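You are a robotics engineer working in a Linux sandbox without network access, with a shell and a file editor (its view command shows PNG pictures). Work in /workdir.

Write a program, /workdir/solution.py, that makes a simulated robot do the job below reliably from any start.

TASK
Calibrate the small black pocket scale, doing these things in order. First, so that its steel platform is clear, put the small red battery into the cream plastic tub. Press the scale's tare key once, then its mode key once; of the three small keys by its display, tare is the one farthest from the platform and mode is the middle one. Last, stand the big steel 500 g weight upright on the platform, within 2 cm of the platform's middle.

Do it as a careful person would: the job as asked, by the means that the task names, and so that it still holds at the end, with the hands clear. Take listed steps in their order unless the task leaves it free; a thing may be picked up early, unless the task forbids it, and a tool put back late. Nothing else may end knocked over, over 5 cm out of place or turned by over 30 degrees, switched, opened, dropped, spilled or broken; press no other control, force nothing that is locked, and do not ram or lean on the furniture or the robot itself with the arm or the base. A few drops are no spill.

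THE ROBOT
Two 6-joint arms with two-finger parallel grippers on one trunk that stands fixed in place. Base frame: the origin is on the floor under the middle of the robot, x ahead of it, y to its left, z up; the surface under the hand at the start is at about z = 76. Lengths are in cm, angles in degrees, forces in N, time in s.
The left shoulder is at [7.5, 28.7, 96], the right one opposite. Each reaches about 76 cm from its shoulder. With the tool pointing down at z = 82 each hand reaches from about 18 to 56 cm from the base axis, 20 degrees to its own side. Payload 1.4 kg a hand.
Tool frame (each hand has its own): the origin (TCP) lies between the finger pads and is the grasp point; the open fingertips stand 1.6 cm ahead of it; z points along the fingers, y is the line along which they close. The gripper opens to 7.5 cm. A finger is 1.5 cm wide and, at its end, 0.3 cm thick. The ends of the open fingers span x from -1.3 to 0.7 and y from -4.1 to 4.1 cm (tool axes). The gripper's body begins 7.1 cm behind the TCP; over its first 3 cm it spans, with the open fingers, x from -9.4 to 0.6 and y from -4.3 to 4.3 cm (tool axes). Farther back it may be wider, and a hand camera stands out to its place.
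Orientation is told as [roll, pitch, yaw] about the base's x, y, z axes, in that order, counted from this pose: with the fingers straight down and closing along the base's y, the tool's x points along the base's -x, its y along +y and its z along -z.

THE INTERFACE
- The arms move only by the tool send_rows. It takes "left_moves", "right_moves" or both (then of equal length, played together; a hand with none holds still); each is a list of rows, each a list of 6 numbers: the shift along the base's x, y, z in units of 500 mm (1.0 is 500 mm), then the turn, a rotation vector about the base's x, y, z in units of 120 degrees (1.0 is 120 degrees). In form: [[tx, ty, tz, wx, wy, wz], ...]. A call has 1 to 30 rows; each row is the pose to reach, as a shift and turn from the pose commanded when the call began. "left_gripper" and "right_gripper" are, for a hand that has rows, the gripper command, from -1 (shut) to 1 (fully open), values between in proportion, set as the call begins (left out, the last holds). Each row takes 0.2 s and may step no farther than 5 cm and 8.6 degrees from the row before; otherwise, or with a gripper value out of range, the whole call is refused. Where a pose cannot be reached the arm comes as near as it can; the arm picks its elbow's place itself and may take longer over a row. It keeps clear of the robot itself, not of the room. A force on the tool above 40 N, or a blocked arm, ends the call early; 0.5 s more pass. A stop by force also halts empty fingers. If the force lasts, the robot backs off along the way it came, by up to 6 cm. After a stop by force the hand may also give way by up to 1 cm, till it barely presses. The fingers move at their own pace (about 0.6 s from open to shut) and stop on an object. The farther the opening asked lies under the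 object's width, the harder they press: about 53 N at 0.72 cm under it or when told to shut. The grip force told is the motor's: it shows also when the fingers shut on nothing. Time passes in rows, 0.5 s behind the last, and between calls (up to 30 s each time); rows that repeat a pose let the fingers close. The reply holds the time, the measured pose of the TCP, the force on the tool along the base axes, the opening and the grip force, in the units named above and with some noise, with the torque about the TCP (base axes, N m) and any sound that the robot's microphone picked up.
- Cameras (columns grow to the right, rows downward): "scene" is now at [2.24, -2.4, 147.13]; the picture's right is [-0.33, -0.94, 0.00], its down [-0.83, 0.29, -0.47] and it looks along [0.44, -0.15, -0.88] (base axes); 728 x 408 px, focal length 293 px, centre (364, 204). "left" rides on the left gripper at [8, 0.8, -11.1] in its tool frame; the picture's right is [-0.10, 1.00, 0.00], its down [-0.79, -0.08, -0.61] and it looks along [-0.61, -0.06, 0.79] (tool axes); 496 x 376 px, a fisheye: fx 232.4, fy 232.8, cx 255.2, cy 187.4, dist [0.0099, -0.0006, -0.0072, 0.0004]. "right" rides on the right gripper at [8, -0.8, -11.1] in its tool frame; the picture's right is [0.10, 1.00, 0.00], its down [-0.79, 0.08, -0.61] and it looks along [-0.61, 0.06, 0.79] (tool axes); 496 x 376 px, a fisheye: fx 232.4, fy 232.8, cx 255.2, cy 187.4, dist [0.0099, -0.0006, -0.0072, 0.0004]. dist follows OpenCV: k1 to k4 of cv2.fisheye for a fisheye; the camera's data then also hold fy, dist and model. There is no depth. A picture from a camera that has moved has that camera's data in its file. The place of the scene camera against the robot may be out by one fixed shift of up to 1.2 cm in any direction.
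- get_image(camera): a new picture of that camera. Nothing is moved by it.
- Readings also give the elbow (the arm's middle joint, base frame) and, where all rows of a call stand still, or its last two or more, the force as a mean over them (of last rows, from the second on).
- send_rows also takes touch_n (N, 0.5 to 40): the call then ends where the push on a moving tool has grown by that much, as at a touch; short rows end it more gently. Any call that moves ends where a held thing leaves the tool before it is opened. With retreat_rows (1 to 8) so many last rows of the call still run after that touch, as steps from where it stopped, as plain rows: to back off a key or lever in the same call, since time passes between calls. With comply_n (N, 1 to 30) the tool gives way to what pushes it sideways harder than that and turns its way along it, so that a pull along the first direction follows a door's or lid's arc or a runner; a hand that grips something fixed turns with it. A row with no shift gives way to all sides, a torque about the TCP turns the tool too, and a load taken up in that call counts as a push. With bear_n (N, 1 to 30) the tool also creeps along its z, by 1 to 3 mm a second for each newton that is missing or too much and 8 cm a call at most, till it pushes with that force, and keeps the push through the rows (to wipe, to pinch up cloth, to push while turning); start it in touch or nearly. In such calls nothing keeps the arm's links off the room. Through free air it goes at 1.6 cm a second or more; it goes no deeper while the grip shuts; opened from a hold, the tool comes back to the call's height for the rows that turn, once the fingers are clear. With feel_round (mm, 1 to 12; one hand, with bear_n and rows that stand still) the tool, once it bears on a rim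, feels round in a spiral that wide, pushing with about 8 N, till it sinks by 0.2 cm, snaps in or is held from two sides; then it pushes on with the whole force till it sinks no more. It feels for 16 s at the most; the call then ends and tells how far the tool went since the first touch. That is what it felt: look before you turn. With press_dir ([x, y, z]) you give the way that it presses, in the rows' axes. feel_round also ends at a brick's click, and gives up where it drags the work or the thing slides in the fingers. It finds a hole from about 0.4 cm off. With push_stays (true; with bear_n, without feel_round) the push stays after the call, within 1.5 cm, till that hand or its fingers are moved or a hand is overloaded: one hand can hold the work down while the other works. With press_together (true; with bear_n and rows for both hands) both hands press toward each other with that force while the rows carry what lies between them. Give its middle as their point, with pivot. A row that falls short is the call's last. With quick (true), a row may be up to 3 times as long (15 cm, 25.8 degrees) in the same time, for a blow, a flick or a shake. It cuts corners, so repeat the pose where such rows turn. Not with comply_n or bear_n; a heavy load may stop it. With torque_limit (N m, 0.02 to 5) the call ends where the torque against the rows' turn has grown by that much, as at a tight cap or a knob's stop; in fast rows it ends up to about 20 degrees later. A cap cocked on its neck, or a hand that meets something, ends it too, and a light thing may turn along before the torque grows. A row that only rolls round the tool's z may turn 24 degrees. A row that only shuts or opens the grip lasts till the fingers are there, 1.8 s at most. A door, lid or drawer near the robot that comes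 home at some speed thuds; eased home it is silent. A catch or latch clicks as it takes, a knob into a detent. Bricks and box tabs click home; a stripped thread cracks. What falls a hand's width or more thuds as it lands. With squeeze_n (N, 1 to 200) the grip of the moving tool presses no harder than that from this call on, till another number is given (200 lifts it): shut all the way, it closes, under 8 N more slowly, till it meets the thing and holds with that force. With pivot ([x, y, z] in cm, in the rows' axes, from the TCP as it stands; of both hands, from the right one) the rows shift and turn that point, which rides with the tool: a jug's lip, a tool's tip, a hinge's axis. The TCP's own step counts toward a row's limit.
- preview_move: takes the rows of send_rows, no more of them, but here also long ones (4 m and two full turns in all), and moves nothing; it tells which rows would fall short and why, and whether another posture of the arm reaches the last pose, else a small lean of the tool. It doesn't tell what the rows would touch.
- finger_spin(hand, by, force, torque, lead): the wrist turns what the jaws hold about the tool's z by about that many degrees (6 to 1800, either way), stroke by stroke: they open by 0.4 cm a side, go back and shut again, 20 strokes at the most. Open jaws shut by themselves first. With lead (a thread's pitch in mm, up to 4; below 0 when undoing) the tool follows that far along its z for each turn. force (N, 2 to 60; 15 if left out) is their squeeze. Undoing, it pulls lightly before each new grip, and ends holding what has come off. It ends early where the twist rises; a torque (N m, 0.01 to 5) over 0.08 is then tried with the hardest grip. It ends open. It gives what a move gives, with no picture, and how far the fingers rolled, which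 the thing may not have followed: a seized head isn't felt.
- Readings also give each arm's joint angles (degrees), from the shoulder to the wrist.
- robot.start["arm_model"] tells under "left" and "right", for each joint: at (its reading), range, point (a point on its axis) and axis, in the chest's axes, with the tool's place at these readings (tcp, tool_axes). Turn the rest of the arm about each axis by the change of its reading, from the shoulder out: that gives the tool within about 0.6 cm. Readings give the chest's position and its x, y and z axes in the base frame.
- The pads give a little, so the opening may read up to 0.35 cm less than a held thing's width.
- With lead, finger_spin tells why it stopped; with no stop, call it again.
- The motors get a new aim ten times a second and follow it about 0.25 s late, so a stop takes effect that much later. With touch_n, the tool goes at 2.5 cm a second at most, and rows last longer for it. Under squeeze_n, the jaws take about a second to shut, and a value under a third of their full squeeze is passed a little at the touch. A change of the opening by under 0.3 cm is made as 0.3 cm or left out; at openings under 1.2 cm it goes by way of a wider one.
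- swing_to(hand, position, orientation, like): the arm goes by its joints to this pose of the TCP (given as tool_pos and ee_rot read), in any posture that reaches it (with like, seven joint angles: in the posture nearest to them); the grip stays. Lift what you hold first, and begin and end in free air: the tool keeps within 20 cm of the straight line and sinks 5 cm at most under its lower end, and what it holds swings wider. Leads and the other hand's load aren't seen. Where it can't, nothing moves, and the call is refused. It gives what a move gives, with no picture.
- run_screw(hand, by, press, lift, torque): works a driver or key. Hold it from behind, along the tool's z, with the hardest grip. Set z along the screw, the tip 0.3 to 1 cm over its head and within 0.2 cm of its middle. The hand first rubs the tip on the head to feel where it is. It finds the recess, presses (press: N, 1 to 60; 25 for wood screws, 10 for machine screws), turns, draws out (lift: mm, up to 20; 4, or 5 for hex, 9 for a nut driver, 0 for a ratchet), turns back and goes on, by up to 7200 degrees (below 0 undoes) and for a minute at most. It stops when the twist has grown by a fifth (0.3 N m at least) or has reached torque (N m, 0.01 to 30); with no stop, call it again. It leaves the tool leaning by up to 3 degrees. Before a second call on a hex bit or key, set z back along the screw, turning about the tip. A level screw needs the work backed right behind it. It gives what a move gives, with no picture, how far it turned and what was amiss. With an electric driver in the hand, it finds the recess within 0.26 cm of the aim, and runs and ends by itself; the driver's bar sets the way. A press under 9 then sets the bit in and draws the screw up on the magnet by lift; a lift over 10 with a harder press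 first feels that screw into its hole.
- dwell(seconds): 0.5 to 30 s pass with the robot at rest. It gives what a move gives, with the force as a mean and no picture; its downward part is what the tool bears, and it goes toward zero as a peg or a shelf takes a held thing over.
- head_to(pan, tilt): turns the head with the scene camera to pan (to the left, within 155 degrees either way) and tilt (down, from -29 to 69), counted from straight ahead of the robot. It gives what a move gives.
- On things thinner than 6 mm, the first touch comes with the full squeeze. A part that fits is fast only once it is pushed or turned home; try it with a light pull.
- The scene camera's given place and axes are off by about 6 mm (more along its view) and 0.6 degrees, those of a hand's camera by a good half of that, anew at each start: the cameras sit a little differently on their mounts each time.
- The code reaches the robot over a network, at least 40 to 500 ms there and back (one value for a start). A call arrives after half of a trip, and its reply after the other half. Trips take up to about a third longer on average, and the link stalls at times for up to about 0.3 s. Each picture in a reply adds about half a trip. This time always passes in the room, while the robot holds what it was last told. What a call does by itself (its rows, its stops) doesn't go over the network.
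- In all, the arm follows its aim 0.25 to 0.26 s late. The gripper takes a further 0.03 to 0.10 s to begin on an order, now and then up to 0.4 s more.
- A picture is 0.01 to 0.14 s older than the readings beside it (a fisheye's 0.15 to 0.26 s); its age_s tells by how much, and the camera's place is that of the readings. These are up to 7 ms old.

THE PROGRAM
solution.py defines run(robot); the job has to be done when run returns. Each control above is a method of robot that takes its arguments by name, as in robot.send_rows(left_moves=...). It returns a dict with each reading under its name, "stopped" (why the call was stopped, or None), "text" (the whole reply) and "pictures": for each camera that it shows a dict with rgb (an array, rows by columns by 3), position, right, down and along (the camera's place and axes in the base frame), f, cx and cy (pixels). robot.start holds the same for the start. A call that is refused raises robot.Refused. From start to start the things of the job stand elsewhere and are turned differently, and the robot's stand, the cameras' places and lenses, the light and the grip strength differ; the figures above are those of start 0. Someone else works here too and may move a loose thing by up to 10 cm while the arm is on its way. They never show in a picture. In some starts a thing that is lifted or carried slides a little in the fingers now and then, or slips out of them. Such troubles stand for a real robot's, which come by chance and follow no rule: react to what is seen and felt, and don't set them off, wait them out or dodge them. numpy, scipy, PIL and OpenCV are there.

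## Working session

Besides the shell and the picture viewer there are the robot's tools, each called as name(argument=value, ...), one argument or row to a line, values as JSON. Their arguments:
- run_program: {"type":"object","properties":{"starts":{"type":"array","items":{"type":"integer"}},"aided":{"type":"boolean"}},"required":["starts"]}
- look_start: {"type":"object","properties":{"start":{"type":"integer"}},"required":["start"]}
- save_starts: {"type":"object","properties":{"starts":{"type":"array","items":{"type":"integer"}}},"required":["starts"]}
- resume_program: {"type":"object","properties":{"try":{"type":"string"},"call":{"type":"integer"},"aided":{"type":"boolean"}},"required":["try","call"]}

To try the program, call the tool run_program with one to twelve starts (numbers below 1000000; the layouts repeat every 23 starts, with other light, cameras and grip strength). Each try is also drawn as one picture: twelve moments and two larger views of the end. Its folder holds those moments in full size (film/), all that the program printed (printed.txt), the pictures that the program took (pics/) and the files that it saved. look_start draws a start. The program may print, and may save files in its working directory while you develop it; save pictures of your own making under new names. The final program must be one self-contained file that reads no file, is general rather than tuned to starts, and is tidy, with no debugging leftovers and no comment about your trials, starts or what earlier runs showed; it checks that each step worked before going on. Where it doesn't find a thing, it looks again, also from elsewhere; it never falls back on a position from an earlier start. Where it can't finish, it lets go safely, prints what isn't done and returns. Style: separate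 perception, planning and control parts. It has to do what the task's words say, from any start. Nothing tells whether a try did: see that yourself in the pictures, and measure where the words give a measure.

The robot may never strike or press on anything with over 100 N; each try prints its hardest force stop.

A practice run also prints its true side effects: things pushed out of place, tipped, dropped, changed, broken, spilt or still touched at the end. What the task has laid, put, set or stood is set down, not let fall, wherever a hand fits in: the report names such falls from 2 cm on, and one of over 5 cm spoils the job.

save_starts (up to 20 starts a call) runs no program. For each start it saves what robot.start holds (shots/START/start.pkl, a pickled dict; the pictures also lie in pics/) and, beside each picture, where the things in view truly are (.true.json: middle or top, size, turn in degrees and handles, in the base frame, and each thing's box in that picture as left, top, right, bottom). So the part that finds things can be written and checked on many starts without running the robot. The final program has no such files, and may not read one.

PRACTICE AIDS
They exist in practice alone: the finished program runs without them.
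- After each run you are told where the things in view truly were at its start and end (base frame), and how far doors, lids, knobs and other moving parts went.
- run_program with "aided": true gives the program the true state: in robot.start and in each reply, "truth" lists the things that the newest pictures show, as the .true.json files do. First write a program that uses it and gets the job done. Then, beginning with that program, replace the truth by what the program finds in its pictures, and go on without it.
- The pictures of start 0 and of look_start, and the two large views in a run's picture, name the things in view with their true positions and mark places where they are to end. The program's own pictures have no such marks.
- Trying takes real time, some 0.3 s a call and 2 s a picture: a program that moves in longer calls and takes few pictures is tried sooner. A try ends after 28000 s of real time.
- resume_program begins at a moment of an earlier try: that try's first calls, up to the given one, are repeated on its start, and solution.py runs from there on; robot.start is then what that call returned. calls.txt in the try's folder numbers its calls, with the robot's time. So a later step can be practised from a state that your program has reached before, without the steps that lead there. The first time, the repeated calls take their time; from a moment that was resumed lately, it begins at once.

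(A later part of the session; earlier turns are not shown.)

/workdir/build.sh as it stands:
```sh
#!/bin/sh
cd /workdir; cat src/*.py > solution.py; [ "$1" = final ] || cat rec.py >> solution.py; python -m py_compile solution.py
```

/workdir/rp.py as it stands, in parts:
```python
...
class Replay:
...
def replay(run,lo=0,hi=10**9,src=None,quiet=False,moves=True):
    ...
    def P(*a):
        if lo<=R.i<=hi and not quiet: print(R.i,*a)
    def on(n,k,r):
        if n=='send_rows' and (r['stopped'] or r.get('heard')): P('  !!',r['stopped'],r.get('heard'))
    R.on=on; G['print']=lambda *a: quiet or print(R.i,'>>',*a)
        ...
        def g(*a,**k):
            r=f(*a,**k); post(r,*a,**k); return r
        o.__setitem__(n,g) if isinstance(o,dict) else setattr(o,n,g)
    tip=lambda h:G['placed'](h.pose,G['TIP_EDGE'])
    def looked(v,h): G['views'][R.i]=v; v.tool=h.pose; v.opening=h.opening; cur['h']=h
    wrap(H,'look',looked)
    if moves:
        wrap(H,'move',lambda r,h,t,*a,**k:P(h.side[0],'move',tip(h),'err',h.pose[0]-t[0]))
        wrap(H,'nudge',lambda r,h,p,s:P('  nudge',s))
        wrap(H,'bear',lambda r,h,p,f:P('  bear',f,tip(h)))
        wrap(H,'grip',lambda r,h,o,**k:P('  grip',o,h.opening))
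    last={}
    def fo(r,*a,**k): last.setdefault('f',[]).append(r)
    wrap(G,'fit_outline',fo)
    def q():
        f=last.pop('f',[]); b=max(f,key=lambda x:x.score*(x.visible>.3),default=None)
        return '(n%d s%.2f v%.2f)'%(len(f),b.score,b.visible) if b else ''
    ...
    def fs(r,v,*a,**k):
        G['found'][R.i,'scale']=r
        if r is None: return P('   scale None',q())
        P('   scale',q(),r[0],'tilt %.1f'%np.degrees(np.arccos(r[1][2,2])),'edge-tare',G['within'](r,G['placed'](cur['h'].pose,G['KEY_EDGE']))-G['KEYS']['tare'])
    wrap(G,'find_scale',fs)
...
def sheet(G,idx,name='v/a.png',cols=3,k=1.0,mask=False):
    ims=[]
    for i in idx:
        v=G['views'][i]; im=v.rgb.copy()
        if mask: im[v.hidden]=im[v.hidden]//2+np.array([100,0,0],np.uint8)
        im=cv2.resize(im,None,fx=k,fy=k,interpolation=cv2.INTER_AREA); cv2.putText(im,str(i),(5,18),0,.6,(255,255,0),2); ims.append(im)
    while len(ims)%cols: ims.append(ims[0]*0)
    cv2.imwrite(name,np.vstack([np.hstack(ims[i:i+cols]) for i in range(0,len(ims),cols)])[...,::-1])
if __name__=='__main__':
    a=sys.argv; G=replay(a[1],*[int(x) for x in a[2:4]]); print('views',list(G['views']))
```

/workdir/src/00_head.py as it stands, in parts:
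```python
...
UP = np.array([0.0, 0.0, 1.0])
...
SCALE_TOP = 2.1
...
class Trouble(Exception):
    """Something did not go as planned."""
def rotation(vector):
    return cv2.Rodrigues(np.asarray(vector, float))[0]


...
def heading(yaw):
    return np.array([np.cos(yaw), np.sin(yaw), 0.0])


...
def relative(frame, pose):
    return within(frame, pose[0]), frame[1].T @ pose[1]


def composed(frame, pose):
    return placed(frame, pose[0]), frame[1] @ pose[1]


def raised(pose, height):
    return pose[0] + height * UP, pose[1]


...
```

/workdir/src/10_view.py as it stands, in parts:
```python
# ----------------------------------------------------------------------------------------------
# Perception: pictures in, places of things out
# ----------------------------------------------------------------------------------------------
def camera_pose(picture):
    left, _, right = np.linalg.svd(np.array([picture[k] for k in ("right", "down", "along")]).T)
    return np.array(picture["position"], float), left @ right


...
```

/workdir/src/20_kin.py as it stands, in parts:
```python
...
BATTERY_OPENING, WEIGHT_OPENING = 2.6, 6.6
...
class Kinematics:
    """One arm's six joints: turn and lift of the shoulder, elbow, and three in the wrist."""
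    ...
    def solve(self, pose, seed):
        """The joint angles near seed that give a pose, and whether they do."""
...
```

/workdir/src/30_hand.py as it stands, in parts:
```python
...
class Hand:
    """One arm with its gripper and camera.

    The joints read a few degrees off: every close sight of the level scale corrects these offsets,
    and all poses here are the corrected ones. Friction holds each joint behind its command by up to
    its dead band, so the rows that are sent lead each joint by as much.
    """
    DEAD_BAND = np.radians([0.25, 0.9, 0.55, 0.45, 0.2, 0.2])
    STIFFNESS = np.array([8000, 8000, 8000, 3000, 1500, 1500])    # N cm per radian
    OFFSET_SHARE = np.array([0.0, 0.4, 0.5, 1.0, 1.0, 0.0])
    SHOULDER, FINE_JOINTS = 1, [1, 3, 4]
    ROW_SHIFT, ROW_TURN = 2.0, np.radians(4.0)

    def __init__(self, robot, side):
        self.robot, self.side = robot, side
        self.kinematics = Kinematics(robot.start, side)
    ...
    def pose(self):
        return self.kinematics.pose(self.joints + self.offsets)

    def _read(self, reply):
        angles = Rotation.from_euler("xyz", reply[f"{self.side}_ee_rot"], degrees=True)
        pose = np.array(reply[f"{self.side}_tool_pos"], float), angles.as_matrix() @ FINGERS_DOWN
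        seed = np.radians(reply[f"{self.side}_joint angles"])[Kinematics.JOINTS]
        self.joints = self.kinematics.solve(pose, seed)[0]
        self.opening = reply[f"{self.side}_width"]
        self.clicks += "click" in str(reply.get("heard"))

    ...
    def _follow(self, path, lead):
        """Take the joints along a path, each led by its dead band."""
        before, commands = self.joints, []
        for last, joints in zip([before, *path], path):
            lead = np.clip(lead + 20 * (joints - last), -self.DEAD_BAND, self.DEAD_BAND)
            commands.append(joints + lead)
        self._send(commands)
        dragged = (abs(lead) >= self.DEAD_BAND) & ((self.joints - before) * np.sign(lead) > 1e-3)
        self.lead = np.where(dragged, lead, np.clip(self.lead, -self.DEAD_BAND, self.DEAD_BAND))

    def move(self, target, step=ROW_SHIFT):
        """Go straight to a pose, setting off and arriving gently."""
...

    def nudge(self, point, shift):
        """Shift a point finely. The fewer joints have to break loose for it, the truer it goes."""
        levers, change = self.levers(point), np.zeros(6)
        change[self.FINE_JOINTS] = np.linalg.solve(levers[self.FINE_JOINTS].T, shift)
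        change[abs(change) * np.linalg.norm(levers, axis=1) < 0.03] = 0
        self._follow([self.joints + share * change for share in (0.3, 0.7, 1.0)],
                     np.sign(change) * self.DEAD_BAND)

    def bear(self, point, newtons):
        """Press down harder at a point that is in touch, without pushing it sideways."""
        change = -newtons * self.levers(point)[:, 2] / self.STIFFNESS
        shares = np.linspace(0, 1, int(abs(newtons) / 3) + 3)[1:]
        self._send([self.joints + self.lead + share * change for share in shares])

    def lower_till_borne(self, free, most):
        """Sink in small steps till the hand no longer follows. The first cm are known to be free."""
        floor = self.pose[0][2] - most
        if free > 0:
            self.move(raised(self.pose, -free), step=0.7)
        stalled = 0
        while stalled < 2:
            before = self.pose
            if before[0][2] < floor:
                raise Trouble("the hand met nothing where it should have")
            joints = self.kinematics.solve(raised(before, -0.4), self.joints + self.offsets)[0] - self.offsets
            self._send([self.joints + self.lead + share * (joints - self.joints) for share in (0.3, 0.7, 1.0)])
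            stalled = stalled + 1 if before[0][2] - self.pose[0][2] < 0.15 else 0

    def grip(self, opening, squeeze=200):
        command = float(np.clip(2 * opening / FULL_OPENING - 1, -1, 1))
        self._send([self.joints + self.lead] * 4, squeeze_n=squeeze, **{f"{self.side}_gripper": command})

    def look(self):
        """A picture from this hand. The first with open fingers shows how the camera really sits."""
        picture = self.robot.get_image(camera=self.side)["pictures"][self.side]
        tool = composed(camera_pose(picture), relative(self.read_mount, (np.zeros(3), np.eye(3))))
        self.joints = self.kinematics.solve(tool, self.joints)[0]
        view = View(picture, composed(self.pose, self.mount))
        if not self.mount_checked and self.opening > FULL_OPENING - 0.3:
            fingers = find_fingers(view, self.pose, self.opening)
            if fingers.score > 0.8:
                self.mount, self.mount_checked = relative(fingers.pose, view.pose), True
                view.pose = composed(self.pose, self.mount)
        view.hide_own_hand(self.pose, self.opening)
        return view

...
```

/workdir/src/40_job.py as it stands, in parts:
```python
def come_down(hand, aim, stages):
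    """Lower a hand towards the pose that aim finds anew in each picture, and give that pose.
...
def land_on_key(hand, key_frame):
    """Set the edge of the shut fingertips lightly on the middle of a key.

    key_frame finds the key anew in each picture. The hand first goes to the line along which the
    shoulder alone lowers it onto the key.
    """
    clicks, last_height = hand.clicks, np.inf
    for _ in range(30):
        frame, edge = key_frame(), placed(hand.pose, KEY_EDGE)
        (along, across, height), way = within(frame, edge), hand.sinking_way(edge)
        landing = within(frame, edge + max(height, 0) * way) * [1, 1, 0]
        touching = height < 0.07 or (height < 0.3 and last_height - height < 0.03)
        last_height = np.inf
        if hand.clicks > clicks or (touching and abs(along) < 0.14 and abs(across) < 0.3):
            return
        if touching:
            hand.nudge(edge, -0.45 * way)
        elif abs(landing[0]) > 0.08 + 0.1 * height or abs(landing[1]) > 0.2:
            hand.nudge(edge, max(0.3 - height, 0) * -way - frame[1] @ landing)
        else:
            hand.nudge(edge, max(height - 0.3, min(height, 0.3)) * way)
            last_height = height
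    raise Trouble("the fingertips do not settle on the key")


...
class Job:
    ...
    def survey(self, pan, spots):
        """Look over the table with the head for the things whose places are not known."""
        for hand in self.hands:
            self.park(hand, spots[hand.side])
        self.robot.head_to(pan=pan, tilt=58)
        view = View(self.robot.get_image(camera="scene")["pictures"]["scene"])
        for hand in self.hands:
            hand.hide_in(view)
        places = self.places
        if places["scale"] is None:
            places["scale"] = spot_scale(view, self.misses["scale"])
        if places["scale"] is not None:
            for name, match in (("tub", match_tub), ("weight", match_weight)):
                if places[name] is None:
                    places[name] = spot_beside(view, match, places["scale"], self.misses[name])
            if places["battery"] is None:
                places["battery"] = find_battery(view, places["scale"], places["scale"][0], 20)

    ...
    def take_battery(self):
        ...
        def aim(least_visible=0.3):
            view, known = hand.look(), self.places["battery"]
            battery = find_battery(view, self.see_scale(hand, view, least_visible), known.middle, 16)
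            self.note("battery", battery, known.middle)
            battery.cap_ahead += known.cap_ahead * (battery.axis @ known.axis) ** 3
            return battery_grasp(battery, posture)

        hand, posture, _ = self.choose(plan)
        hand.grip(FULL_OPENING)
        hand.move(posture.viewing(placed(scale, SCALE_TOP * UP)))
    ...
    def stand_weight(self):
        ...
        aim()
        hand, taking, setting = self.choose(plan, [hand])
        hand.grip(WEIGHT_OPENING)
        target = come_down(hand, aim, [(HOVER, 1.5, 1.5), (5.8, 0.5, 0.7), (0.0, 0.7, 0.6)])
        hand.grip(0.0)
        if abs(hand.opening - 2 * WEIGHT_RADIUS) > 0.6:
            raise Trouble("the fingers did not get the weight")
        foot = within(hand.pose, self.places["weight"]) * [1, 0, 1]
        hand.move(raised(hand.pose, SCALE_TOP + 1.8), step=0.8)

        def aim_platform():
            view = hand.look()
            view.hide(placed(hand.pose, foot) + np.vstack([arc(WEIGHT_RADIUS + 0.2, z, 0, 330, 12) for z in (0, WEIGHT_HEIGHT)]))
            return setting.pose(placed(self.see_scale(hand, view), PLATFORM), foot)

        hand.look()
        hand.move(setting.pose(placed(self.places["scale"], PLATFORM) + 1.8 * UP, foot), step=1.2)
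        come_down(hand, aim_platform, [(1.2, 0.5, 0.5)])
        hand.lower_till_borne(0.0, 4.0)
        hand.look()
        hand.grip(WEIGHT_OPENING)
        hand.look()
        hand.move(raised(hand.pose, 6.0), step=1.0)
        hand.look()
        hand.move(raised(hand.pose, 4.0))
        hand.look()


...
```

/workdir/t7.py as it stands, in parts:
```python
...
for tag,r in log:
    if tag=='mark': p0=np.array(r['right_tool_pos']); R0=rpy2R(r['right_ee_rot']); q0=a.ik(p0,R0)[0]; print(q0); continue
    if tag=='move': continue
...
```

```bash
cd /workdir; cat > t25.py <<'E'
from rp import *
G=replay(sys.argv[1],quiet=True); globals().update({k:v for k,v in G.items() if k not in('print','__name__')})
side=sys.argv[2]; lo,hi=int(sys.argv[3]),int(sys.argv[4])
h=Hand(R,side); cmd=h.pose; qc=h.joints.copy(); q0=h.joints.copy()
for i,(n,k,r) in enumerate(R.log):
    if n=='send_rows' and side+'_moves' in k:
        row=np.array(k[side+'_moves'][-1]); cmd=(cmd[0]+row[:3]*50,rotation(np.radians(row[3:]*120))@cmd[1])
        h._read(r); qp=h.joints; qj=np.radians(r[side+'_joint angles'])[Kinematics.JOINTS]; qc=h.kinematics.solve(cmd,h.joints)[0]
    if n=='get_image' and k['camera']==side:
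        pic=r['pictures'][side]
        tool = composed(camera_pose(pic), relative(h.read_mount, (np.zeros(3), np.eye(3))))
        q=h.kinematics.solve(tool,h.joints)[0]
        if lo<=i<=hi: print(i,'dq',np.degrees(q-q0),'lead',np.degrees(qc-q),'pose-pic',np.degrees(qp-q),'ja-pic',np.degrees(qj-q))
        q0=q
print(pic['right'],pic['position'],R.log[36][2]['right_ee_rot'],R.log[36][2]['right_tool_pos'])
E
python t25.py 011_start1 right 35 80 2>/dev/null
```

```text
35 dq [ 0.15 -0.01  0.02  0.05  0.35  0.02] lead [ 0.09  0.47 -0.23 -0.16  0.2   0.25] pose-pic [ 0.01  0.09 -0.16  0.2   0.02  0.01] ja-pic [ 0.06  0.06 -0.12  0.12  0.02  0.02]
37 dq [-0.59 -2.01 11.89 -8.62 -0.53  0.59] lead [-0.24 -0.88  0.35 -0.09 -0.3   0.4 ] pose-pic [ 0.01 -0.01 -0.02  0.13  0.04  0.04] ja-pic [ 0.04 -0.03 -0.01  0.14  0.05  0.03]
39 dq [-0.62  2.89  1.59 -4.36 -0.99 -0.28] lead [-0.13  0.64  0.35 -0.32 -0.1  -0.11] pose-pic [ 0.05 -0.01 -0.    0.05  0.06  0.02] ja-pic [-0.04 -0.02 -0.1   0.09  0.04  0.02]
40 dq [-0.    0.01 -0.01  0.01 -0.   -0.  ] lead [-0.13  0.63  0.36 -0.33 -0.1  -0.11] pose-pic [ 0.05 -0.01  0.01  0.03  0.06  0.02] ja-pic [-0.04 -0.02 -0.1   0.08  0.04  0.02]
42 dq [ 0.12  0.47 -0.18 -1.08 -0.01  0.01] lead [-0.    0.35 -0.01 -0.6   0.12  0.07] pose-pic [ 0.02 -0.11  0.1   0.03 -0.01 -0.02] ja-pic [ 0.04 -0.09 -0.01  0.16  0.06  0.01]
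44 dq [ 0.07  0.35 -0.13  0.1   0.05  0.03] lead [ 0.05  0.59  0.05 -0.24  0.05  0.03] pose-pic [ 0.   -0.   -0.08  0.15  0.02  0.04] ja-pic [-0.03 -0.04 -0.08  0.16  0.01 -0.03]
46 dq [ 0.03  0.35 -0.04  0.17 -0.   -0.01] lead [ 0.09  0.65 -0.11 -0.16  0.12  0.11] pose-pic [ 0.01 -0.07  0.03  0.1   0.06  0.07] ja-pic [ 0.03  0.01 -0.03  0.1   0.01 -0.02]
48 dq [ 0.03  0.47 -0.13  0.17  0.01  0.01] lead [ 0.11  0.56  0.01 -0.07  0.16  0.16] pose-pic [-0.04  0.02 -0.02  0.04 -0.04 -0.06] ja-pic [ 0.    0.04 -0.1   0.13 -0.   -0.03]
50 dq [ 0.05  0.01  0.02  0.01  0.02 -0.02] lead [ 0.06  1.13  0.38  0.13 -0.09  0.18] pose-pic [-0.02  0.03 -0.05  0.09  0.01 -0.05] ja-pic [-0.04  0.03 -0.02  0.11 -0.02 -0.01]
56 dq [  0.66  -2.48 -12.67  14.54   0.5    0.48] lead [ 0.18  0.67 -1.14  1.18  0.42  0.33] pose-pic [ 0.03  0.03 -0.07  0.11  0.07  0.07] ja-pic [-0.01  0.01 -0.15  0.17 -0.01  0.02]
59 dq [ 0.09 -0.19 -1.76  1.94  0.06 -0.03] lead [ 0.09 -1.24  0.02  0.14  0.35  0.37] pose-pic [ 0.01 -0.   -0.1   0.13 -0.03 -0.02] ja-pic [ 0.   -0.   -0.19  0.23  0.02  0.05]
61 dq [ -1.26  -0.69  12.79 -12.52   0.02  -0.78] lead [-0.1  -0.06 -0.07  0.22 -0.12  0.  ] pose-pic [-0.02  0.03 -0.07  0.09 -0.02  0.02] ja-pic [-0.04 -0.01 -0.18  0.15  0.01  0.03]
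63 dq [-0.14  2.34  0.76 -2.86 -0.29 -0.01] lead [-0.25  0.5   0.   -0.18 -0.41 -0.41] pose-pic [ 0.05 -0.03 -0.03  0.08  0.05  0.04] ja-pic [ 0.    0.05 -0.15  0.2  -0.    0.04]
64 dq [ 0.    0.   -0.    0.01  0.    0.  ] lead [-0.25  0.5   0.01 -0.19 -0.41 -0.41] pose-pic [ 0.05 -0.04 -0.03  0.07  0.05  0.03] ja-pic [ 0.    0.04 -0.14  0.2  -0.    0.04]
66 dq [ 0.01  0.23 -0.34 -1.23  0.   -0.22] lead [-0.01  0.5  -0.2  -0.44  0.11 -0.01] pose-pic [ 0.01 -0.01 -0.05  0.15  0.07  0.05] ja-pic [-0.01 -0.08 -0.01  0.13 -0.01 -0.05]
68 dq [ 0.08  1.11 -0.49  0.19  0.07  0.  ] lead [-0.07  0.5  -0.09 -0.17 -0.17 -0.17] pose-pic [ 0.03 -0.   -0.    0.08  0.08  0.06] ja-pic [ 0.01  0.   -0.12  0.14  0.02 -0.05]
70 dq [ 0.02 -0.24 -0.1   0.64 -0.19  0.03] lead [ 0.01 -1.1  -0.54  0.43 -0.13 -0.14] pose-pic [-0.    0.02 -0.15  0.21  0.01 -0.05] ja-pic [-0.01  0.04 -0.12  0.2   0.02  0.02]
72 dq [ 0.03  0.71 -0.57  0.    0.05 -0.09] lead [-0.    0.36 -0.17 -0.01  0.01 -0.06] pose-pic [ 0.02  0.07 -0.21  0.29  0.03  0.08] ja-pic [ 0.06  0.03 -0.15  0.2   0.07  0.01]
74 dq [ 0.13 -0.49 -0.59  1.26 -0.    0.08] lead [-0.08 -1.02 -0.2   0.42 -0.21 -0.15] pose-pic [-0.01  0.05 -0.17  0.24  0.04  0.05] ja-pic [-0.08  0.03 -0.06  0.14 -0.03  0.03]
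76 dq [-0.1   1.08 -0.73  0.03  0.01 -0.07] lead [ 0.14  0.41  0.02 -0.06 -0.02  0.04] pose-pic [ 0.03 -0.04  0.    0.09  0.06  0.08] ja-pic [ 0.02 -0.06 -0.13  0.21  0.06 -0.  ]
78 dq [ 0.05 -0.44 -0.46  1.25 -0.03  0.04] lead [ 0.03 -1.04 -0.13  0.36  0.08  0.01] pose-pic [-0.02  0.03 -0.14  0.2   0.04 -0.01] ja-pic [-0.03 -0.01 -0.07  0.16 -0.02 -0.05]
80 dq [ 0.03  1.2  -0.55 -0.18  0.03  0.02] lead [ 0.03  0.28 -0.1   0.1   0.06  0.02] pose-pic [ 0.04 -0.01 -0.07  0.12 -0.    0.  ] ja-pic [ 0.04 -0.01 -0.11  0.14  0.05  0.03]
[-0.04  1.    0.01] [ 34.21   0.08 101.33] [-0.3, -28.6, -2.2] [38.46, -2.71, 82.91]
```

```bash
cd /workdir; python -c "
from rp import *
G=replay('011_start1',quiet=True); sheet(G,[119,126,131,133,135,29],mask=False,k=1)" 2>/dev/null
```

```text
(no output)
```

View /workdir/v/a.png

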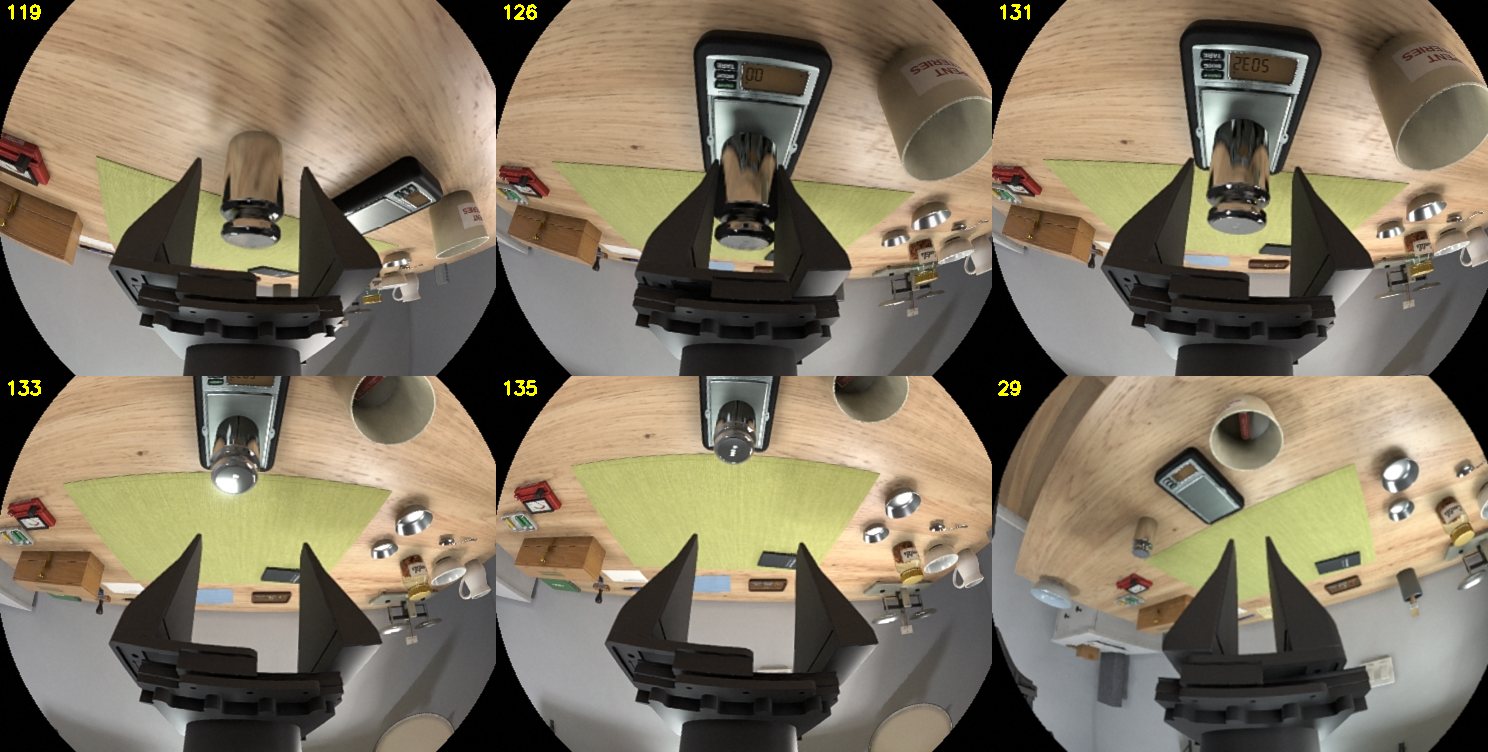

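```bash
cd /workdir; python - <<'E'
p='src/30_hand.py'; s=open(p).read()
s=s.replace("[0.25, 0.9, 0.55, 0.45, 0.2, 0.2]","[0.25, 0.8, 0.45, 0.45, 0.22, 0.22]")
s=s.replace('''        dragged = (abs(lead) >= self.DEAD_BAND) & ((self.joints - before) * np.sign(lead) > 1e-3)
        self.lead = np.where(dragged, lead, np.clip(self.lead, -self.DEAD_BAND, self.DEAD_BAND))
''','''        moved = self.joints - before
        dragged = (abs(moved) > np.radians(0.3)) & (np.sign(moved) * lead > -self.DEAD_BAND)
        self.lead = np.clip(np.where(dragged, np.sign(moved), self.lead), -self.DEAD_BAND, self.DEAD_BAND)
''')
a=s.index('    def nudge('); b=s.index('    def bear(')
s=s[:a]+'''    def nudge(self, point, shift, by_shoulder=True):
        """Shift a point finely. The fewer joints have to break loose for it, the truer it goes.

        Without the shoulder, the point ends elsewhere on the same sinking way.
        """
        levers, change = self.levers(point), np.zeros(6)
        change[self.FINE_JOINTS] = np.linalg.solve(levers[self.FINE_JOINTS].T, shift)
        change[self.SHOULDER] *= by_shoulder
        change[abs(change) * np.linalg.norm(levers, axis=1) < 0.03] = 0
        resting = self.lead * np.isin(range(6), self.FINE_JOINTS)
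        self._follow([self.joints + share * change for share in (0.2, 0.5, 0.8, 1.0)],
                     np.where(change, np.sign(change) * self.DEAD_BAND, resting))

'''+s[b:]
a=s.index('    def lower_till_borne('); b=s.index('    def grip(')
s=s[:a]+'''    def lower_till_borne(self, most):
        """Sink in small steps till the hand no longer follows."""
        floor, stalled = self.pose[0][2] - most, 0
        while stalled < 2:
            before = self.pose
            if before[0][2] < floor:
                raise Trouble("the hand met nothing where it should have")
            self.move(raised(before, -0.45))
            stalled = stalled + 1 if before[0][2] - self.pose[0][2] < 0.15 else 0

'''+s[b:]
s=s.replace('''        self.joints = self.kinematics.solve(tool, self.joints)[0]
        view =''','''        joints = self.kinematics.solve(tool, self.joints)[0]
        self.joints, self.lead = joints, self.lead + self.joints - joints
        view =''')
open(p,'w').write(s)

p='src/40_job.py'; s=open(p).read()
s=s.replace('''        if touching:
            hand.nudge(edge, -0.45 * way)
        elif abs(landing[0]) > 0.08 + 0.1 * height or abs(landing[1]) > 0.2:
            hand.nudge(edge, max(0.3 - height, 0) * -way - frame[1] @ landing)
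        else:
            hand.nudge(edge, max(height - 0.3, min(height, 0.3)) * way)
            last_height = height
''','''        off_line = abs(landing[0]) > 0.09 + 0.1 * height or abs(landing[1]) > 0.2
        if touching or (off_line and height < 0.1 + 0.8 * np.linalg.norm(landing)):
            hand.nudge(edge, -0.6 * way)
        elif off_line:
            hand.nudge(edge, -frame[1] @ landing, by_shoulder=False)
        else:
            hand.nudge(edge, (height if height < 0.3 else height / 2) * way)
            last_height = height
''')
s=s.replace("        hand.lower_till_borne(0.0, 4.0)\n","        hand.move(raised(target, 0.3), step=0.5)\n        hand.lower_till_borne(3.0)\n")
s=s.replace("        come_down(hand, aim_platform, [(1.2, 0.5, 0.5)])\n","        target = come_down(hand, aim_platform, [(1.2, 0.5, 0.6)])\n")
s=s.replace('''        hand.look()
        hand.grip(WEIGHT_OPENING)
        hand.look()
        hand.move(raised(hand.pose, 6.0), step=1.0)
        hand.look()
        hand.move(raised(hand.pose, 4.0))
        hand.look()
''','''        hand.look()
        hand.grip(WEIGHT_OPENING)
        hand.look()
        hand.move((hand.pose[0] + 3.0 * UP - 4.0 * heading(setting.yaw), hand.pose[1]), step=1.0)
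        hand.look()
        hand.move(raised(hand.pose, 4.0))
        hand.look()
''')
s=s.replace('''        hand.move(raised(hand.pose, SCALE_TOP + 1.8), step=0.8)
''','''        hand.move(raised(hand.pose, 2.0), step=0.8)
        hand.move(raised(target, SCALE_TOP + 1.8), step=0.8)
''')
open(p,'w').write(s)
p='rp.py'; s=open(p).read()
s=s.replace("lambda r,h,p,s:P('  nudge',s)","lambda r,h,p,s,**k:P('  nudge',s,*k)").replace("np.arccos(r[1][2,2])","np.arccos(min(1,r[1][2,2]))")
open(p,'w').write(s)
E
./build.sh
```

```text
(no output)
```

run_program(
  starts=[0,2,3,4,5,6],
  aided=true,
)

```text
start 0: the program ran to its end; ended at 245 s after 153 calls; force stops 0; side effects: none; picture: runs/012_start0/film.png
truly, at the start (base frame, cm): battery middle [39.0, -6.7, 78.6], turned 94.0 degrees; spent battery tub middle [40.8, 20.5, 79.0], turned -56.0 degrees; calibration weight middle [28.6, -17.4, 79.3], turned -105.0 degrees; pocket scale platform top [39.9, -5.0, 78.1], turned -90.0 degrees; pocket scale middle [38.5, -5.0, 77.1], turned -90.0 degrees; weighing dish middle [50.5, 22.5, 77.1], turned -90.0 degrees; tester slider middle [49.4, -38.7, 77.7], slid to 0.0 (shut 0.0, open 2.0); battery tester middle [51.6, -42.0, 77.0], turned -90.0 degrees; woven mat middle [63.0, -7.0, 76.1], its own corners [[46.5, 16.0, 76.1], [46.5, -30.0, 76.1], [79.5, -30.0, 76.1], [79.5, 16.0, 76.1]], 100% lying open; small weighing dish middle [60.0, 22.5, 76.8], turned -90.0 degrees
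truly, at the end (base frame, cm): battery middle [40.7, 20.7, 76.9], turned 165.0 degrees; spent battery tub middle [40.8, 20.6, 79.0], turned -55.0 degrees; tare key middle [33.6, -7.0, 77.9], slid to -0.0 (shut 0.0, open 0.1); mode key middle [34.3, -7.0, 77.9], slid to -0.0 (shut 0.0, open 0.1); calibration weight middle [39.8, -5.0, 81.4], turned -128.0 degrees; pocket scale platform top [39.9, -5.0, 78.1], turned -90.0 degrees; tester slider middle [49.4, -38.7, 77.7], slid to 0.0 (shut 0.0, open 2.0); power key middle [34.9, -7.0, 77.9], slid to -0.0 (shut 0.0, open 0.1); weighing dish middle [50.5, 22.5, 77.1], turned -90.0 degrees; battery tester middle [51.6, -42.0, 77.0], turned -90.0 degrees; pocket scale middle [38.5, -5.0, 77.1], turned -90.0 degrees; teaspoon middle [55.0, 42.0, 76.7], turned -82.0 degrees; lid middle [65.0, 34.0, 84.2], turned -82.0 degrees; small weighing dish middle [60.0, 22.5, 76.8], turned -90.0 degrees
truly, parts that move: tester slider slides from 0 (shut) to 20 (open) mm: 0 at the start, 0 to 0 on the way, 0 at the end; tare key slides from 0 (shut) to 1 (open) mm: -0 at the start, -0 to 0.9 on the way, -0 at the end; mode key slides from 0 (shut) to 1 (open) mm: -0 at the start, -0 to 1 on the way, -0 at the end; power key slides from 0 (shut) to 1 (open) mm: -0 at the start, -0 to -0 on the way, -0 at the end; right work table drawer slides from 0 (shut) to 661 (open) mm: 0 at the start, 0 to 0 on the way, 0 at the end
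The job is done.

start 2: the program ran to its end; ended at 171 s after 126 calls; force stops 0; side effects: none; picture: runs/012_start2/film.png
truly, at the start (base frame, cm): battery middle [47.0, 1.7, 78.6], turned 131.0 degrees; spent battery tub middle [46.9, 19.2, 79.0], turned 87.0 degrees; calibration weight middle [44.2, -9.1, 79.3], turned 40.0 degrees; pocket scale platform top [49.9, 0.0, 78.1], turned -90.0 degrees; pocket scale middle [48.5, 0.0, 77.1], turned -90.0 degrees; weighing dish middle [60.5, 27.5, 77.1], turned -90.0 degrees; tester slider middle [59.4, -33.7, 77.7], slid to 0.0 (shut 0.0, open 2.0)
truly, at the end (base frame, cm): battery middle [46.9, 19.5, 76.9], turned 166.0 degrees; spent battery tub middle [46.9, 19.3, 79.0], turned 87.0 degrees; tare key middle [43.6, -2.0, 77.9], slid to -0.0 (shut 0.0, open 0.1); mode key middle [44.3, -2.0, 77.9], slid to -0.0 (shut 0.0, open 0.1); calibration weight middle [50.2, 0.2, 81.4], turned -13.0 degrees; pocket scale platform top [49.9, 0.0, 78.1], turned -90.0 degrees; tester slider middle [59.4, -33.7, 77.7], slid to 0.0 (shut 0.0, open 2.0); power key middle [44.9, -2.0, 77.9], slid to -0.0 (shut 0.0, open 0.1); weighing dish middle [60.5, 27.5, 77.1], turned -90.0 degrees; battery tester middle [61.6, -37.0, 77.0], turned -90.0 degrees; wash bowl middle [45.0, -65.5, 78.8], turned -90.0 degrees
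truly, parts that move: tester slider slides from 0 (shut) to 20 (open) mm: 0 at the start, 0 to 0 on the way, 0 at the end; left work table drawer slides from 0 (shut) to 661 (open) mm: 0 at the start, 0 to 0 on the way, 0 at the end; tare key slides from 0 (shut) to 1 (open) mm: -0 at the start, -0 to 1 on the way, -0 at the end; mode key slides from 0 (shut) to 1 (open) mm: -0 at the start, -0 to 1 on the way, -0 at the end; power key slides from 0 (shut) to 1 (open) mm: -0 at the start, -0 to -0 on the way, -0 at the end; right work table drawer slides from 0 (shut) to 661 (open) mm: 0 at the start, 0 to 0 on the way, 0 at the end; case hook turns from 0 (shut) to 70 (open) degrees: 0 at the start, 0 to 0 on the way, 0 at the end
The job is done.

start 3: the program ran to its end; ended at 181 s after 137 calls; force stops 0; side effects: none; picture: runs/012_start3/film.png
truly, at the start (base frame, cm): battery middle [48.0, 1.9, 78.6], turned 162.0 degrees; spent battery tub middle [40.6, 9.6, 79.0], turned 20.0 degrees; calibration weight middle [43.9, -25.7, 79.3], turned -67.0 degrees; pocket scale platform top [49.9, 0.0, 78.1], turned -90.0 degrees; pocket scale middle [48.5, 0.0, 77.1], turned -90.0 degrees; tester slider middle [59.4, -33.7, 77.7], slid to 0.0 (shut 0.0, open 2.0)
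truly, at the end (base frame, cm): battery middle [39.8, 8.7, 76.9], turned 145.0 degrees; spent battery tub middle [40.6, 9.6, 79.0], turned 20.0 degrees; calibration weight middle [49.1, -0.2, 81.4], turned -79.0 degrees; pocket scale platform top [49.9, -0.1, 78.1], turned -90.0 degrees; tester slider middle [59.4, -33.7, 77.7], slid to 0.0 (shut 0.0, open 2.0); weighing dish middle [60.5, 27.5, 77.1], turned -90.0 degrees; battery tester middle [61.6, -37.0, 77.0], turned -90.0 degrees
truly, parts that move: tester slider slides from 0 (shut) to 20 (open) mm: 0 at the start, 0 to 0 on the way, 0 at the end; left work table drawer slides from 0 (shut) to 661 (open) mm: 0 at the start, 0 to 0 on the way, 0 at the end; right work table drawer slides from 0 (shut) to 661 (open) mm: 0 at the start, 0 to 0 on the way, 0 at the end; tare key slides from 0 (shut) to 1 (open) mm: -0 at the start, -0 to 0.9 on the way, -0 at the end; mode key slides from 0 (shut) to 1 (open) mm: -0 at the start, -0 to 0.6 on the way, -0 at the end; power key slides from 0 (shut) to 1 (open) mm: -0 at the start, -0 to -0 on the way, -0 at the end; case hook turns from 0 (shut) to 70 (open) degrees: 0 at the start, 0 to 0 on the way, 0 at the end; weight case lid turns from 0 (shut) to 92 (open) degrees: -0 at the start, -0 to -0 on the way, -0 at the end
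The job is done.

start 4: the program ran to its end; ended at 122 s after 93 calls; force stops 0; side effects: none; picture: runs/012_start4/film.png
truly, at the start (base frame, cm): battery middle [31.9, -25.9, 78.6], turned -61.0 degrees; spent battery tub middle [42.1, -9.3, 79.0], turned -25.0 degrees; calibration weight middle [24.0, -44.0, 79.3], turned 144.0 degrees; pocket scale platform top [35.3, -28.2, 78.1], turned -135.0 degrees; pocket scale middle [34.3, -27.2, 77.1], turned -135.0 degrees; tester slider middle [18.2, -58.8, 77.7], slid to 0.0 (shut 0.0, open 2.0); woven mat middle [50.2, -46.0, 76.1], its own corners [[54.8, -18.0, 76.1], [22.3, -50.6, 76.1], [45.6, -73.9, 76.1], [78.1, -41.4, 76.1]], 100% lying open; battery tester middle [17.4, -62.6, 77.0], turned -135.0 degrees
truly, at the end (base frame, cm): battery middle [42.0, -9.2, 76.9], turned 24.0 degrees; spent battery tub middle [42.1, -9.3, 79.0], turned -25.0 degrees; calibration weight middle [24.0, -44.0, 79.3], turned 144.0 degrees; pocket scale platform top [35.3, -28.2, 78.1], turned -135.0 degrees; pocket scale middle [34.3, -27.2, 77.1], turned -135.0 degrees; tester slider middle [18.2, -58.8, 77.7], slid to 0.0 (shut 0.0, open 2.0); woven mat middle [50.2, -46.0, 76.1], its own corners [[54.8, -18.0, 76.1], [22.3, -50.6, 76.1], [45.6, -73.9, 76.1], [78.1, -41.4, 76.1]], 100% lying open; battery tester middle [17.4, -62.6, 77.0], turned -135.0 degrees
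truly, parts that move: tester slider slides from 0 (shut) to 20 (open) mm: 0 at the start, 0 to 0 on the way, 0 at the end; left work table drawer slides from 0 (shut) to 661 (open) mm: 0 at the start, 0 to 0 on the way, 0 at the end; tare key slides from 0 (shut) to 1 (open) mm: -0 at the start, -0 to 0.1 on the way, -0 at the end; mode key slides from 0 (shut) to 1 (open) mm: -0 at the start, -0 to -0 on the way, -0 at the end; power key slides from 0 (shut) to 1 (open) mm: -0 at the start, -0 to -0 on the way, -0 at the end; right work table drawer slides from 0 (shut) to 661 (open) mm: 0 at the start, 0 to 0 on the way, 0 at the end
Trouble: the tare key did not click.
Not done: pressing the tare key, pressing the mode key, standing the weight on the platform.

start 5: the program ran to its end; ended at 210 s after 141 calls; force stops 0; side effects: none; picture: runs/012_start5/film.png
truly, at the start (base frame, cm): battery middle [42.3, 5.1, 78.6], turned 146.0 degrees; spent battery tub middle [46.7, 34.0, 79.0], turned 95.0 degrees; calibration weight middle [33.1, -12.8, 79.3], turned 61.0 degrees; pocket scale platform top [44.9, 5.0, 78.1], turned -90.0 degrees; pocket scale middle [43.5, 5.0, 77.1], turned -90.0 degrees; weighing dish middle [55.5, 32.5, 77.1], turned -90.0 degrees; tester slider middle [54.4, -28.7, 77.7], slid to 0.0 (shut 0.0, open 2.0)
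truly, at the end (base frame, cm): spent battery tub middle [46.6, 34.1, 79.0], turned 96.0 degrees; tare key middle [38.6, 3.0, 77.9], slid to -0.0 (shut 0.0, open 0.1); mode key middle [39.3, 3.0, 77.9], slid to -0.0 (shut 0.0, open 0.1); calibration weight middle [44.6, 5.0, 81.4], turned 40.0 degrees; pocket scale platform top [44.9, 5.0, 78.1], turned -90.0 degrees; tester slider middle [54.4, -28.7, 77.7], slid to 0.0 (shut 0.0, open 2.0); weighing dish middle [55.5, 32.5, 77.1], turned -90.0 degrees; wash bowl middle [40.0, -60.5, 78.8], turned -90.0 degrees; battery tester middle [56.6, -32.0, 77.0], turned -90.0 degrees; power key middle [39.9, 3.0, 77.9], slid to -0.0 (shut 0.0, open 0.1); pocket scale middle [43.5, 5.0, 77.1], turned -90.0 degrees
truly, parts that move: tester slider slides from 0 (shut) to 20 (open) mm: 0 at the start, 0 to 0 on the way, 0 at the end; left work table drawer slides from 0 (shut) to 661 (open) mm: 0 at the start, 0 to 0 on the way, 0 at the end; right work table drawer slides from 0 (shut) to 661 (open) mm: 0 at the start, 0 to 0 on the way, 0 at the end; tare key slides from 0 (shut) to 1 (open) mm: -0 at the start, -0 to 1 on the way, -0 at the end; mode key slides from 0 (shut) to 1 (open) mm: -0 at the start, -0 to 1 on the way, -0 at the end; power key slides from 0 (shut) to 1 (open) mm: -0 at the start, -0 to -0 on the way, -0 at the end
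The job is done.

start 6: the program ran to its end; ended at 64 s after 25 calls; force stops 0; side effects: none; picture: runs/012_start6/film.png
truly, at the start (base frame, cm): battery middle [47.0, -0.6, 78.6], turned -102.0 degrees; spent battery tub middle [37.7, 22.4, 79.0], turned 41.0 degrees; calibration weight middle [33.8, -24.9, 79.3], turned -82.0 degrees; pocket scale platform top [44.9, 0.0, 78.1], turned -90.0 degrees; pocket scale middle [43.5, 0.0, 77.1], turned -90.0 degrees; tester slider middle [54.4, -33.7, 77.7], slid to 0.0 (shut 0.0, open 2.0); weighing dish middle [55.5, 27.5, 77.1], turned -90.0 degrees; battery tester middle [56.6, -37.0, 77.0], turned -90.0 degrees
truly, at the end (base frame, cm): battery middle [48.3, -0.9, 78.6], turned -101.0 degrees; spent battery tub middle [37.7, 22.4, 79.0], turned 41.0 degrees; tare key middle [38.6, -2.0, 78.0], slid to -0.0 (shut 0.0, open 0.1); mode key middle [39.3, -2.0, 78.0], slid to -0.0 (shut 0.0, open 0.1); calibration weight middle [33.8, -24.9, 79.3], turned -82.0 degrees; pocket scale platform top [44.9, 0.0, 78.1], turned -90.0 degrees; tester slider middle [54.4, -33.7, 77.7], slid to 0.0 (shut 0.0, open 2.0); weighing dish middle [55.5, 27.5, 77.1], turned -90.0 degrees; battery tester middle [56.6, -37.0, 77.0], turned -90.0 degrees; power key middle [39.9, -2.0, 78.0], slid to -0.0 (shut 0.0, open 0.1); wash bowl middle [40.0, -65.5, 78.8], turned -90.0 degrees; pocket scale middle [43.5, 0.0, 77.1], turned -90.0 degrees; teaspoon middle [60.0, 47.0, 76.7], turned -82.0 degrees
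truly, parts that move: tester slider slides from 0 (shut) to 20 (open) mm: 0 at the start, 0 to 0 on the way, 0 at the end; left work table drawer slides from 0 (shut) to 661 (open) mm: 0 at the start, 0 to 0 on the way, 0 at the end; tare key slides from 0 (shut) to 1 (open) mm: -0 at the start, -0 to -0 on the way, -0 at the end; mode key slides from 0 (shut) to 1 (open) mm: -0 at the start, -0 to -0 on the way, -0 at the end; power key slides from 0 (shut) to 1 (open) mm: -0 at the start, -0 to -0 on the way, -0 at the end; right work table drawer slides from 0 (shut) to 661 (open) mm: 0 at the start, 0 to 0 on the way, 0 at the end
Trouble: the fingers did not get the battery.
Not done: putting the battery into the tub, pressing the tare key, pressing the mode key, standing the weight on the platform.
```

```bash
cd /workdir; python rp.py 012_start4 36 93 | cut -c1-110 | grep -v views; python rp.py 012_start6 6 25 | cut -c1-110
```

```text
36    scale (n1 s0.98 v0.79) [ 34.94 -25.42  75.97] tilt 0.2 edge-tare [ 0.02 -0.06  1.14]
37    scale (n1 s0.98 v0.79) [ 34.9  -25.45  75.99] tilt 0.1 edge-tare [ 0.   -0.06  1.15]
38   nudge [0.83 0.4  0.  ] by_shoulder
39    scale (n1 s0.97 v0.83) [ 34.9  -25.57  76.06] tilt 0.2 edge-tare [0.4  0.8  1.07]
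40   nudge [-0.36 -0.16 -0.54]
41    scale (n1 s0.98 v0.81) [ 34.89 -25.46  75.98] tilt 0.0 edge-tare [0.31 0.68 0.82]
42   nudge [-0.28 -0.13 -0.41]
43    scale (n1 s0.98 v0.72) [ 34.87 -25.44  75.99] tilt 0.0 edge-tare [0.12 0.46 0.46]
44   nudge [-0.16 -0.07 -0.23]
45    scale (n1 s0.98 v0.71) [ 34.95 -25.56  76.  ] tilt 0.1 edge-tare [0.15 0.45 0.31]
46   nudge [-0.18 -0.15 -0.  ] by_shoulder
47    scale (n1 s0.96 v0.73) [ 34.86 -25.47  75.97] tilt 0.4 edge-tare [0.33 0.04 0.27]
48   nudge [0.43 0.19 0.6 ]
49    scale (n1 s0.97 v0.84) [ 34.95 -25.61  76.07] tilt 0.3 edge-tare [0.62 0.64 1.21]
50   nudge [-0.09  0.26 -0.  ] by_shoulder
51    scale (n1 s0.97 v0.86) [ 34.87 -25.48  76.03] tilt 0.1 edge-tare [0.44 1.05 1.25]
52   nudge [-0.2  -0.16 -0.  ] by_shoulder
53    scale (n1 s0.97 v0.85) [ 34.88 -25.44  75.99] tilt 0.0 edge-tare [0.32 0.97 1.24]
54   nudge [-0.41 -0.18 -0.62]
55    scale (n1 s0.97 v0.69) [ 34.86 -25.41  75.93] tilt 0.4 edge-tare [-0.13 -0.05  0.22]
56   nudge [0.44 0.2  0.6 ]
57    scale (n1 s0.99 v0.81) [ 34.98 -25.72  76.07] tilt 0.5 edge-tare [0.21 0.69 1.08]
58   nudge [-0.36 -0.16 -0.54]
59    scale (n1 s0.98 v0.71) [ 34.82 -25.46  75.92] tilt 0.4 edge-tare [0.08 0.22 0.34]
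60   nudge [-0.12 -0.05 -0.17]
61    scale (n1 s0.99 v0.72) [ 35.   -25.72  76.01] tilt 0.3 edge-tare [0.23 0.47 0.43]
62   nudge [-0.15 -0.07 -0.21]
63    scale (n1 s0.97 v0.69) [ 34.89 -25.58  75.97] tilt 0.1 edge-tare [0.22 0.21 0.24]
64   nudge [-0.14  0.06 -0.  ] by_shoulder
65    scale (n1 s0.97 v0.68) [ 34.87 -25.52  75.99] tilt 0.3 edge-tare [ 0.11 -0.03  0.01]
66   bear 2.0 [ 30.16 -24.27  78.06]
67    scale (n1 s0.96 v0.67) [ 34.9 -25.6  76. ] tilt 0.1 edge-tare [ 0.12 -0.02 -0.01]
68   bear 2.0 [ 30.14 -24.32  78.05]
69    scale (n1 s0.99 v0.67) [ 34.88 -25.65  76.  ] tilt 0.2 edge-tare [ 0.12 -0.03 -0.02]
70   bear 2.0 [ 30.16 -24.24  78.05]
71    scale (n1 s0.98 v0.67) [ 34.89 -25.56  76.01] tilt 0.1 edge-tare [ 0.14 -0.02 -0.03]
72   bear 2.0 [ 30.15 -24.27  78.05]
73    scale (n1 s0.98 v0.67) [ 34.89 -25.6   75.99] tilt 0.0 edge-tare [ 0.12 -0.03 -0.02]
74   bear 2.0 [ 30.14 -24.27  78.05]
75    scale (n1 s0.98 v0.67) [ 34.87 -25.59  76.  ] tilt 0.0 edge-tare [ 0.13 -0.02 -0.03]
76   bear 2.0 [ 30.14 -24.27  78.04]
77    scale (n1 s0.98 v0.67) [ 34.88 -25.6   76.  ] tilt 0.0 edge-tare [ 0.12 -0.03 -0.02]
78   bear 2.0 [ 30.13 -24.26  78.05]
79    scale (n1 s0.98 v0.68) [ 34.85 -25.57  75.99] tilt 0.1 edge-tare [ 0.12 -0.02 -0.02]
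80   bear 2.0 [ 30.15 -24.27  78.05]
81    scale (n1 s0.98 v0.68) [ 34.87 -25.58  76.  ] tilt 0.0 edge-tare [ 0.12 -0.03 -0.02]
82   bear 2.0 [ 30.15 -24.27  78.05]
83    scale (n1 s0.98 v0.68) [ 34.87 -25.59  76.  ] tilt 0.0 edge-tare [ 0.12 -0.02 -0.02]
84   bear 2.0 [ 30.15 -24.26  78.05]
85    scale (n1 s0.98 v0.68) [ 34.87 -25.57  76.  ] tilt 0.0 edge-tare [ 0.12 -0.02 -0.03]
86   bear 2.0 [ 30.14 -24.27  78.05]
87    scale (n1 s0.97 v0.68) [ 34.84 -25.58  76.01] tilt 0.1 edge-tare [ 0.14 -0.02 -0.04]
88   bear 2.0 [ 30.16 -24.25  78.03]
89    scale (n1 s0.99 v0.68) [ 34.89 -25.56  75.99] tilt 0.1 edge-tare [ 0.12 -0.03 -0.03]
90   bear -24.0 [ 33.38 -23.86  79.87]
91   nudge [0.58 0.25 1.  ]
91 >> Trouble: the tare key did not click.
92 r move [ 37.98 -22.77  84.83] err [-0.04  0.06 -0.17]
93 r move [ 25.4  -32.27  99.05] err [-0.05 -0.26 -0.29]
93 >> Not done: pressing the tare key, pressing the mode key, standing the weight on the platform.
6 l move [43.22  2.21 86.98] err [ 0.02 -0.06 -0.12]
7    scale (n11 s0.83 v1.00) [43.63 -1.18 78.14] tilt 3.7 edge-tare [4.81 5.15 6.95]
7    battery [46.79  0.31 78.6 ] 81 -2.1 True
8 l move [46.31  0.37 85.33] err [-0.44  0.14 -0.01]
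9   grip 2.6 2.62
10    scale (n2 s0.87 v1.00) [43.12 -0.4  75.19] tilt 3.1 edge-tare [8.23 2.34 8.08]
10    battery [46.23  1.14 78.6 ] 81 -1.9 True
11 l move [46.14  1.24 81.16] err [-0.06  0.25 -0.69]
12    scale (n11 s0.84 v1.00) [43.19  2.14 76.56] tilt 2.6 edge-tare [7.86 1.45 2.53]
12    battery [46.78  0.64 78.6 ] 81 -2.1 True
13 l move [46.91  0.28 82.63] err [ 0.15 -0.2   0.78]
14    scale (n2 s0.87 v1.00) [43.02  0.01 75.4 ] tilt 2.4 edge-tare [8.98 2.1  5.1 ]
14    battery [46.11  0.9  78.6 ] 81 -2.2 True
15 l move [46.11  0.76 81.7 ] err [ 0.01  0.01 -0.15]
16    scale (n11 s0.84 v1.00) [43.06  1.83 76.69] tilt 2.3 edge-tare [7.97 1.28 2.94]
16    battery [46.6  0.4 78.6] 80 -2.0 True
17 l move [46.26  0.3  79.74] err [-0.3   0.04  0.09]
18    scale (n1 s0.86 v0.97) [43.45  0.81 75.84] tilt 0.2 edge-tare [7.81 1.68 1.77]
18    battery [46.52  0.46 78.6 ] 80 -2.0 True
19 l move [46.69  0.14 78.48] err [ 0.18 -0.17  0.13]
20    scale (n11 s0.85 v0.94) [43.4   0.78 75.94] tilt 0.3 edge-tare [8.28 1.51 0.46]
20    battery [46.58  0.47 78.6 ] 79 -1.7 True
21   nudge [-0.22  0.07 -0.19]
22    scale (n11 s0.84 v0.92) [43.51  1.01 75.99] tilt 0.1 edge-tare [7.92 1.58 0.18]
22    battery [46.58  0.62 78.6 ] 79 -1.6 True
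23   grip 0.0 0.04
23 >> Trouble: the fingers did not get the battery.
24 l move [46.62  0.22 84.98] err [ 0.14 -0.1  -0.02]
25 l move [25.49 32.13 99.55] err [0.03 0.12 0.21]
25 >> Not done: putting the battery into the tub, pressing the tare key, pressing the mode key, standing the w
views [7, 10, 12, 14, 16, 18, 20, 22]
```

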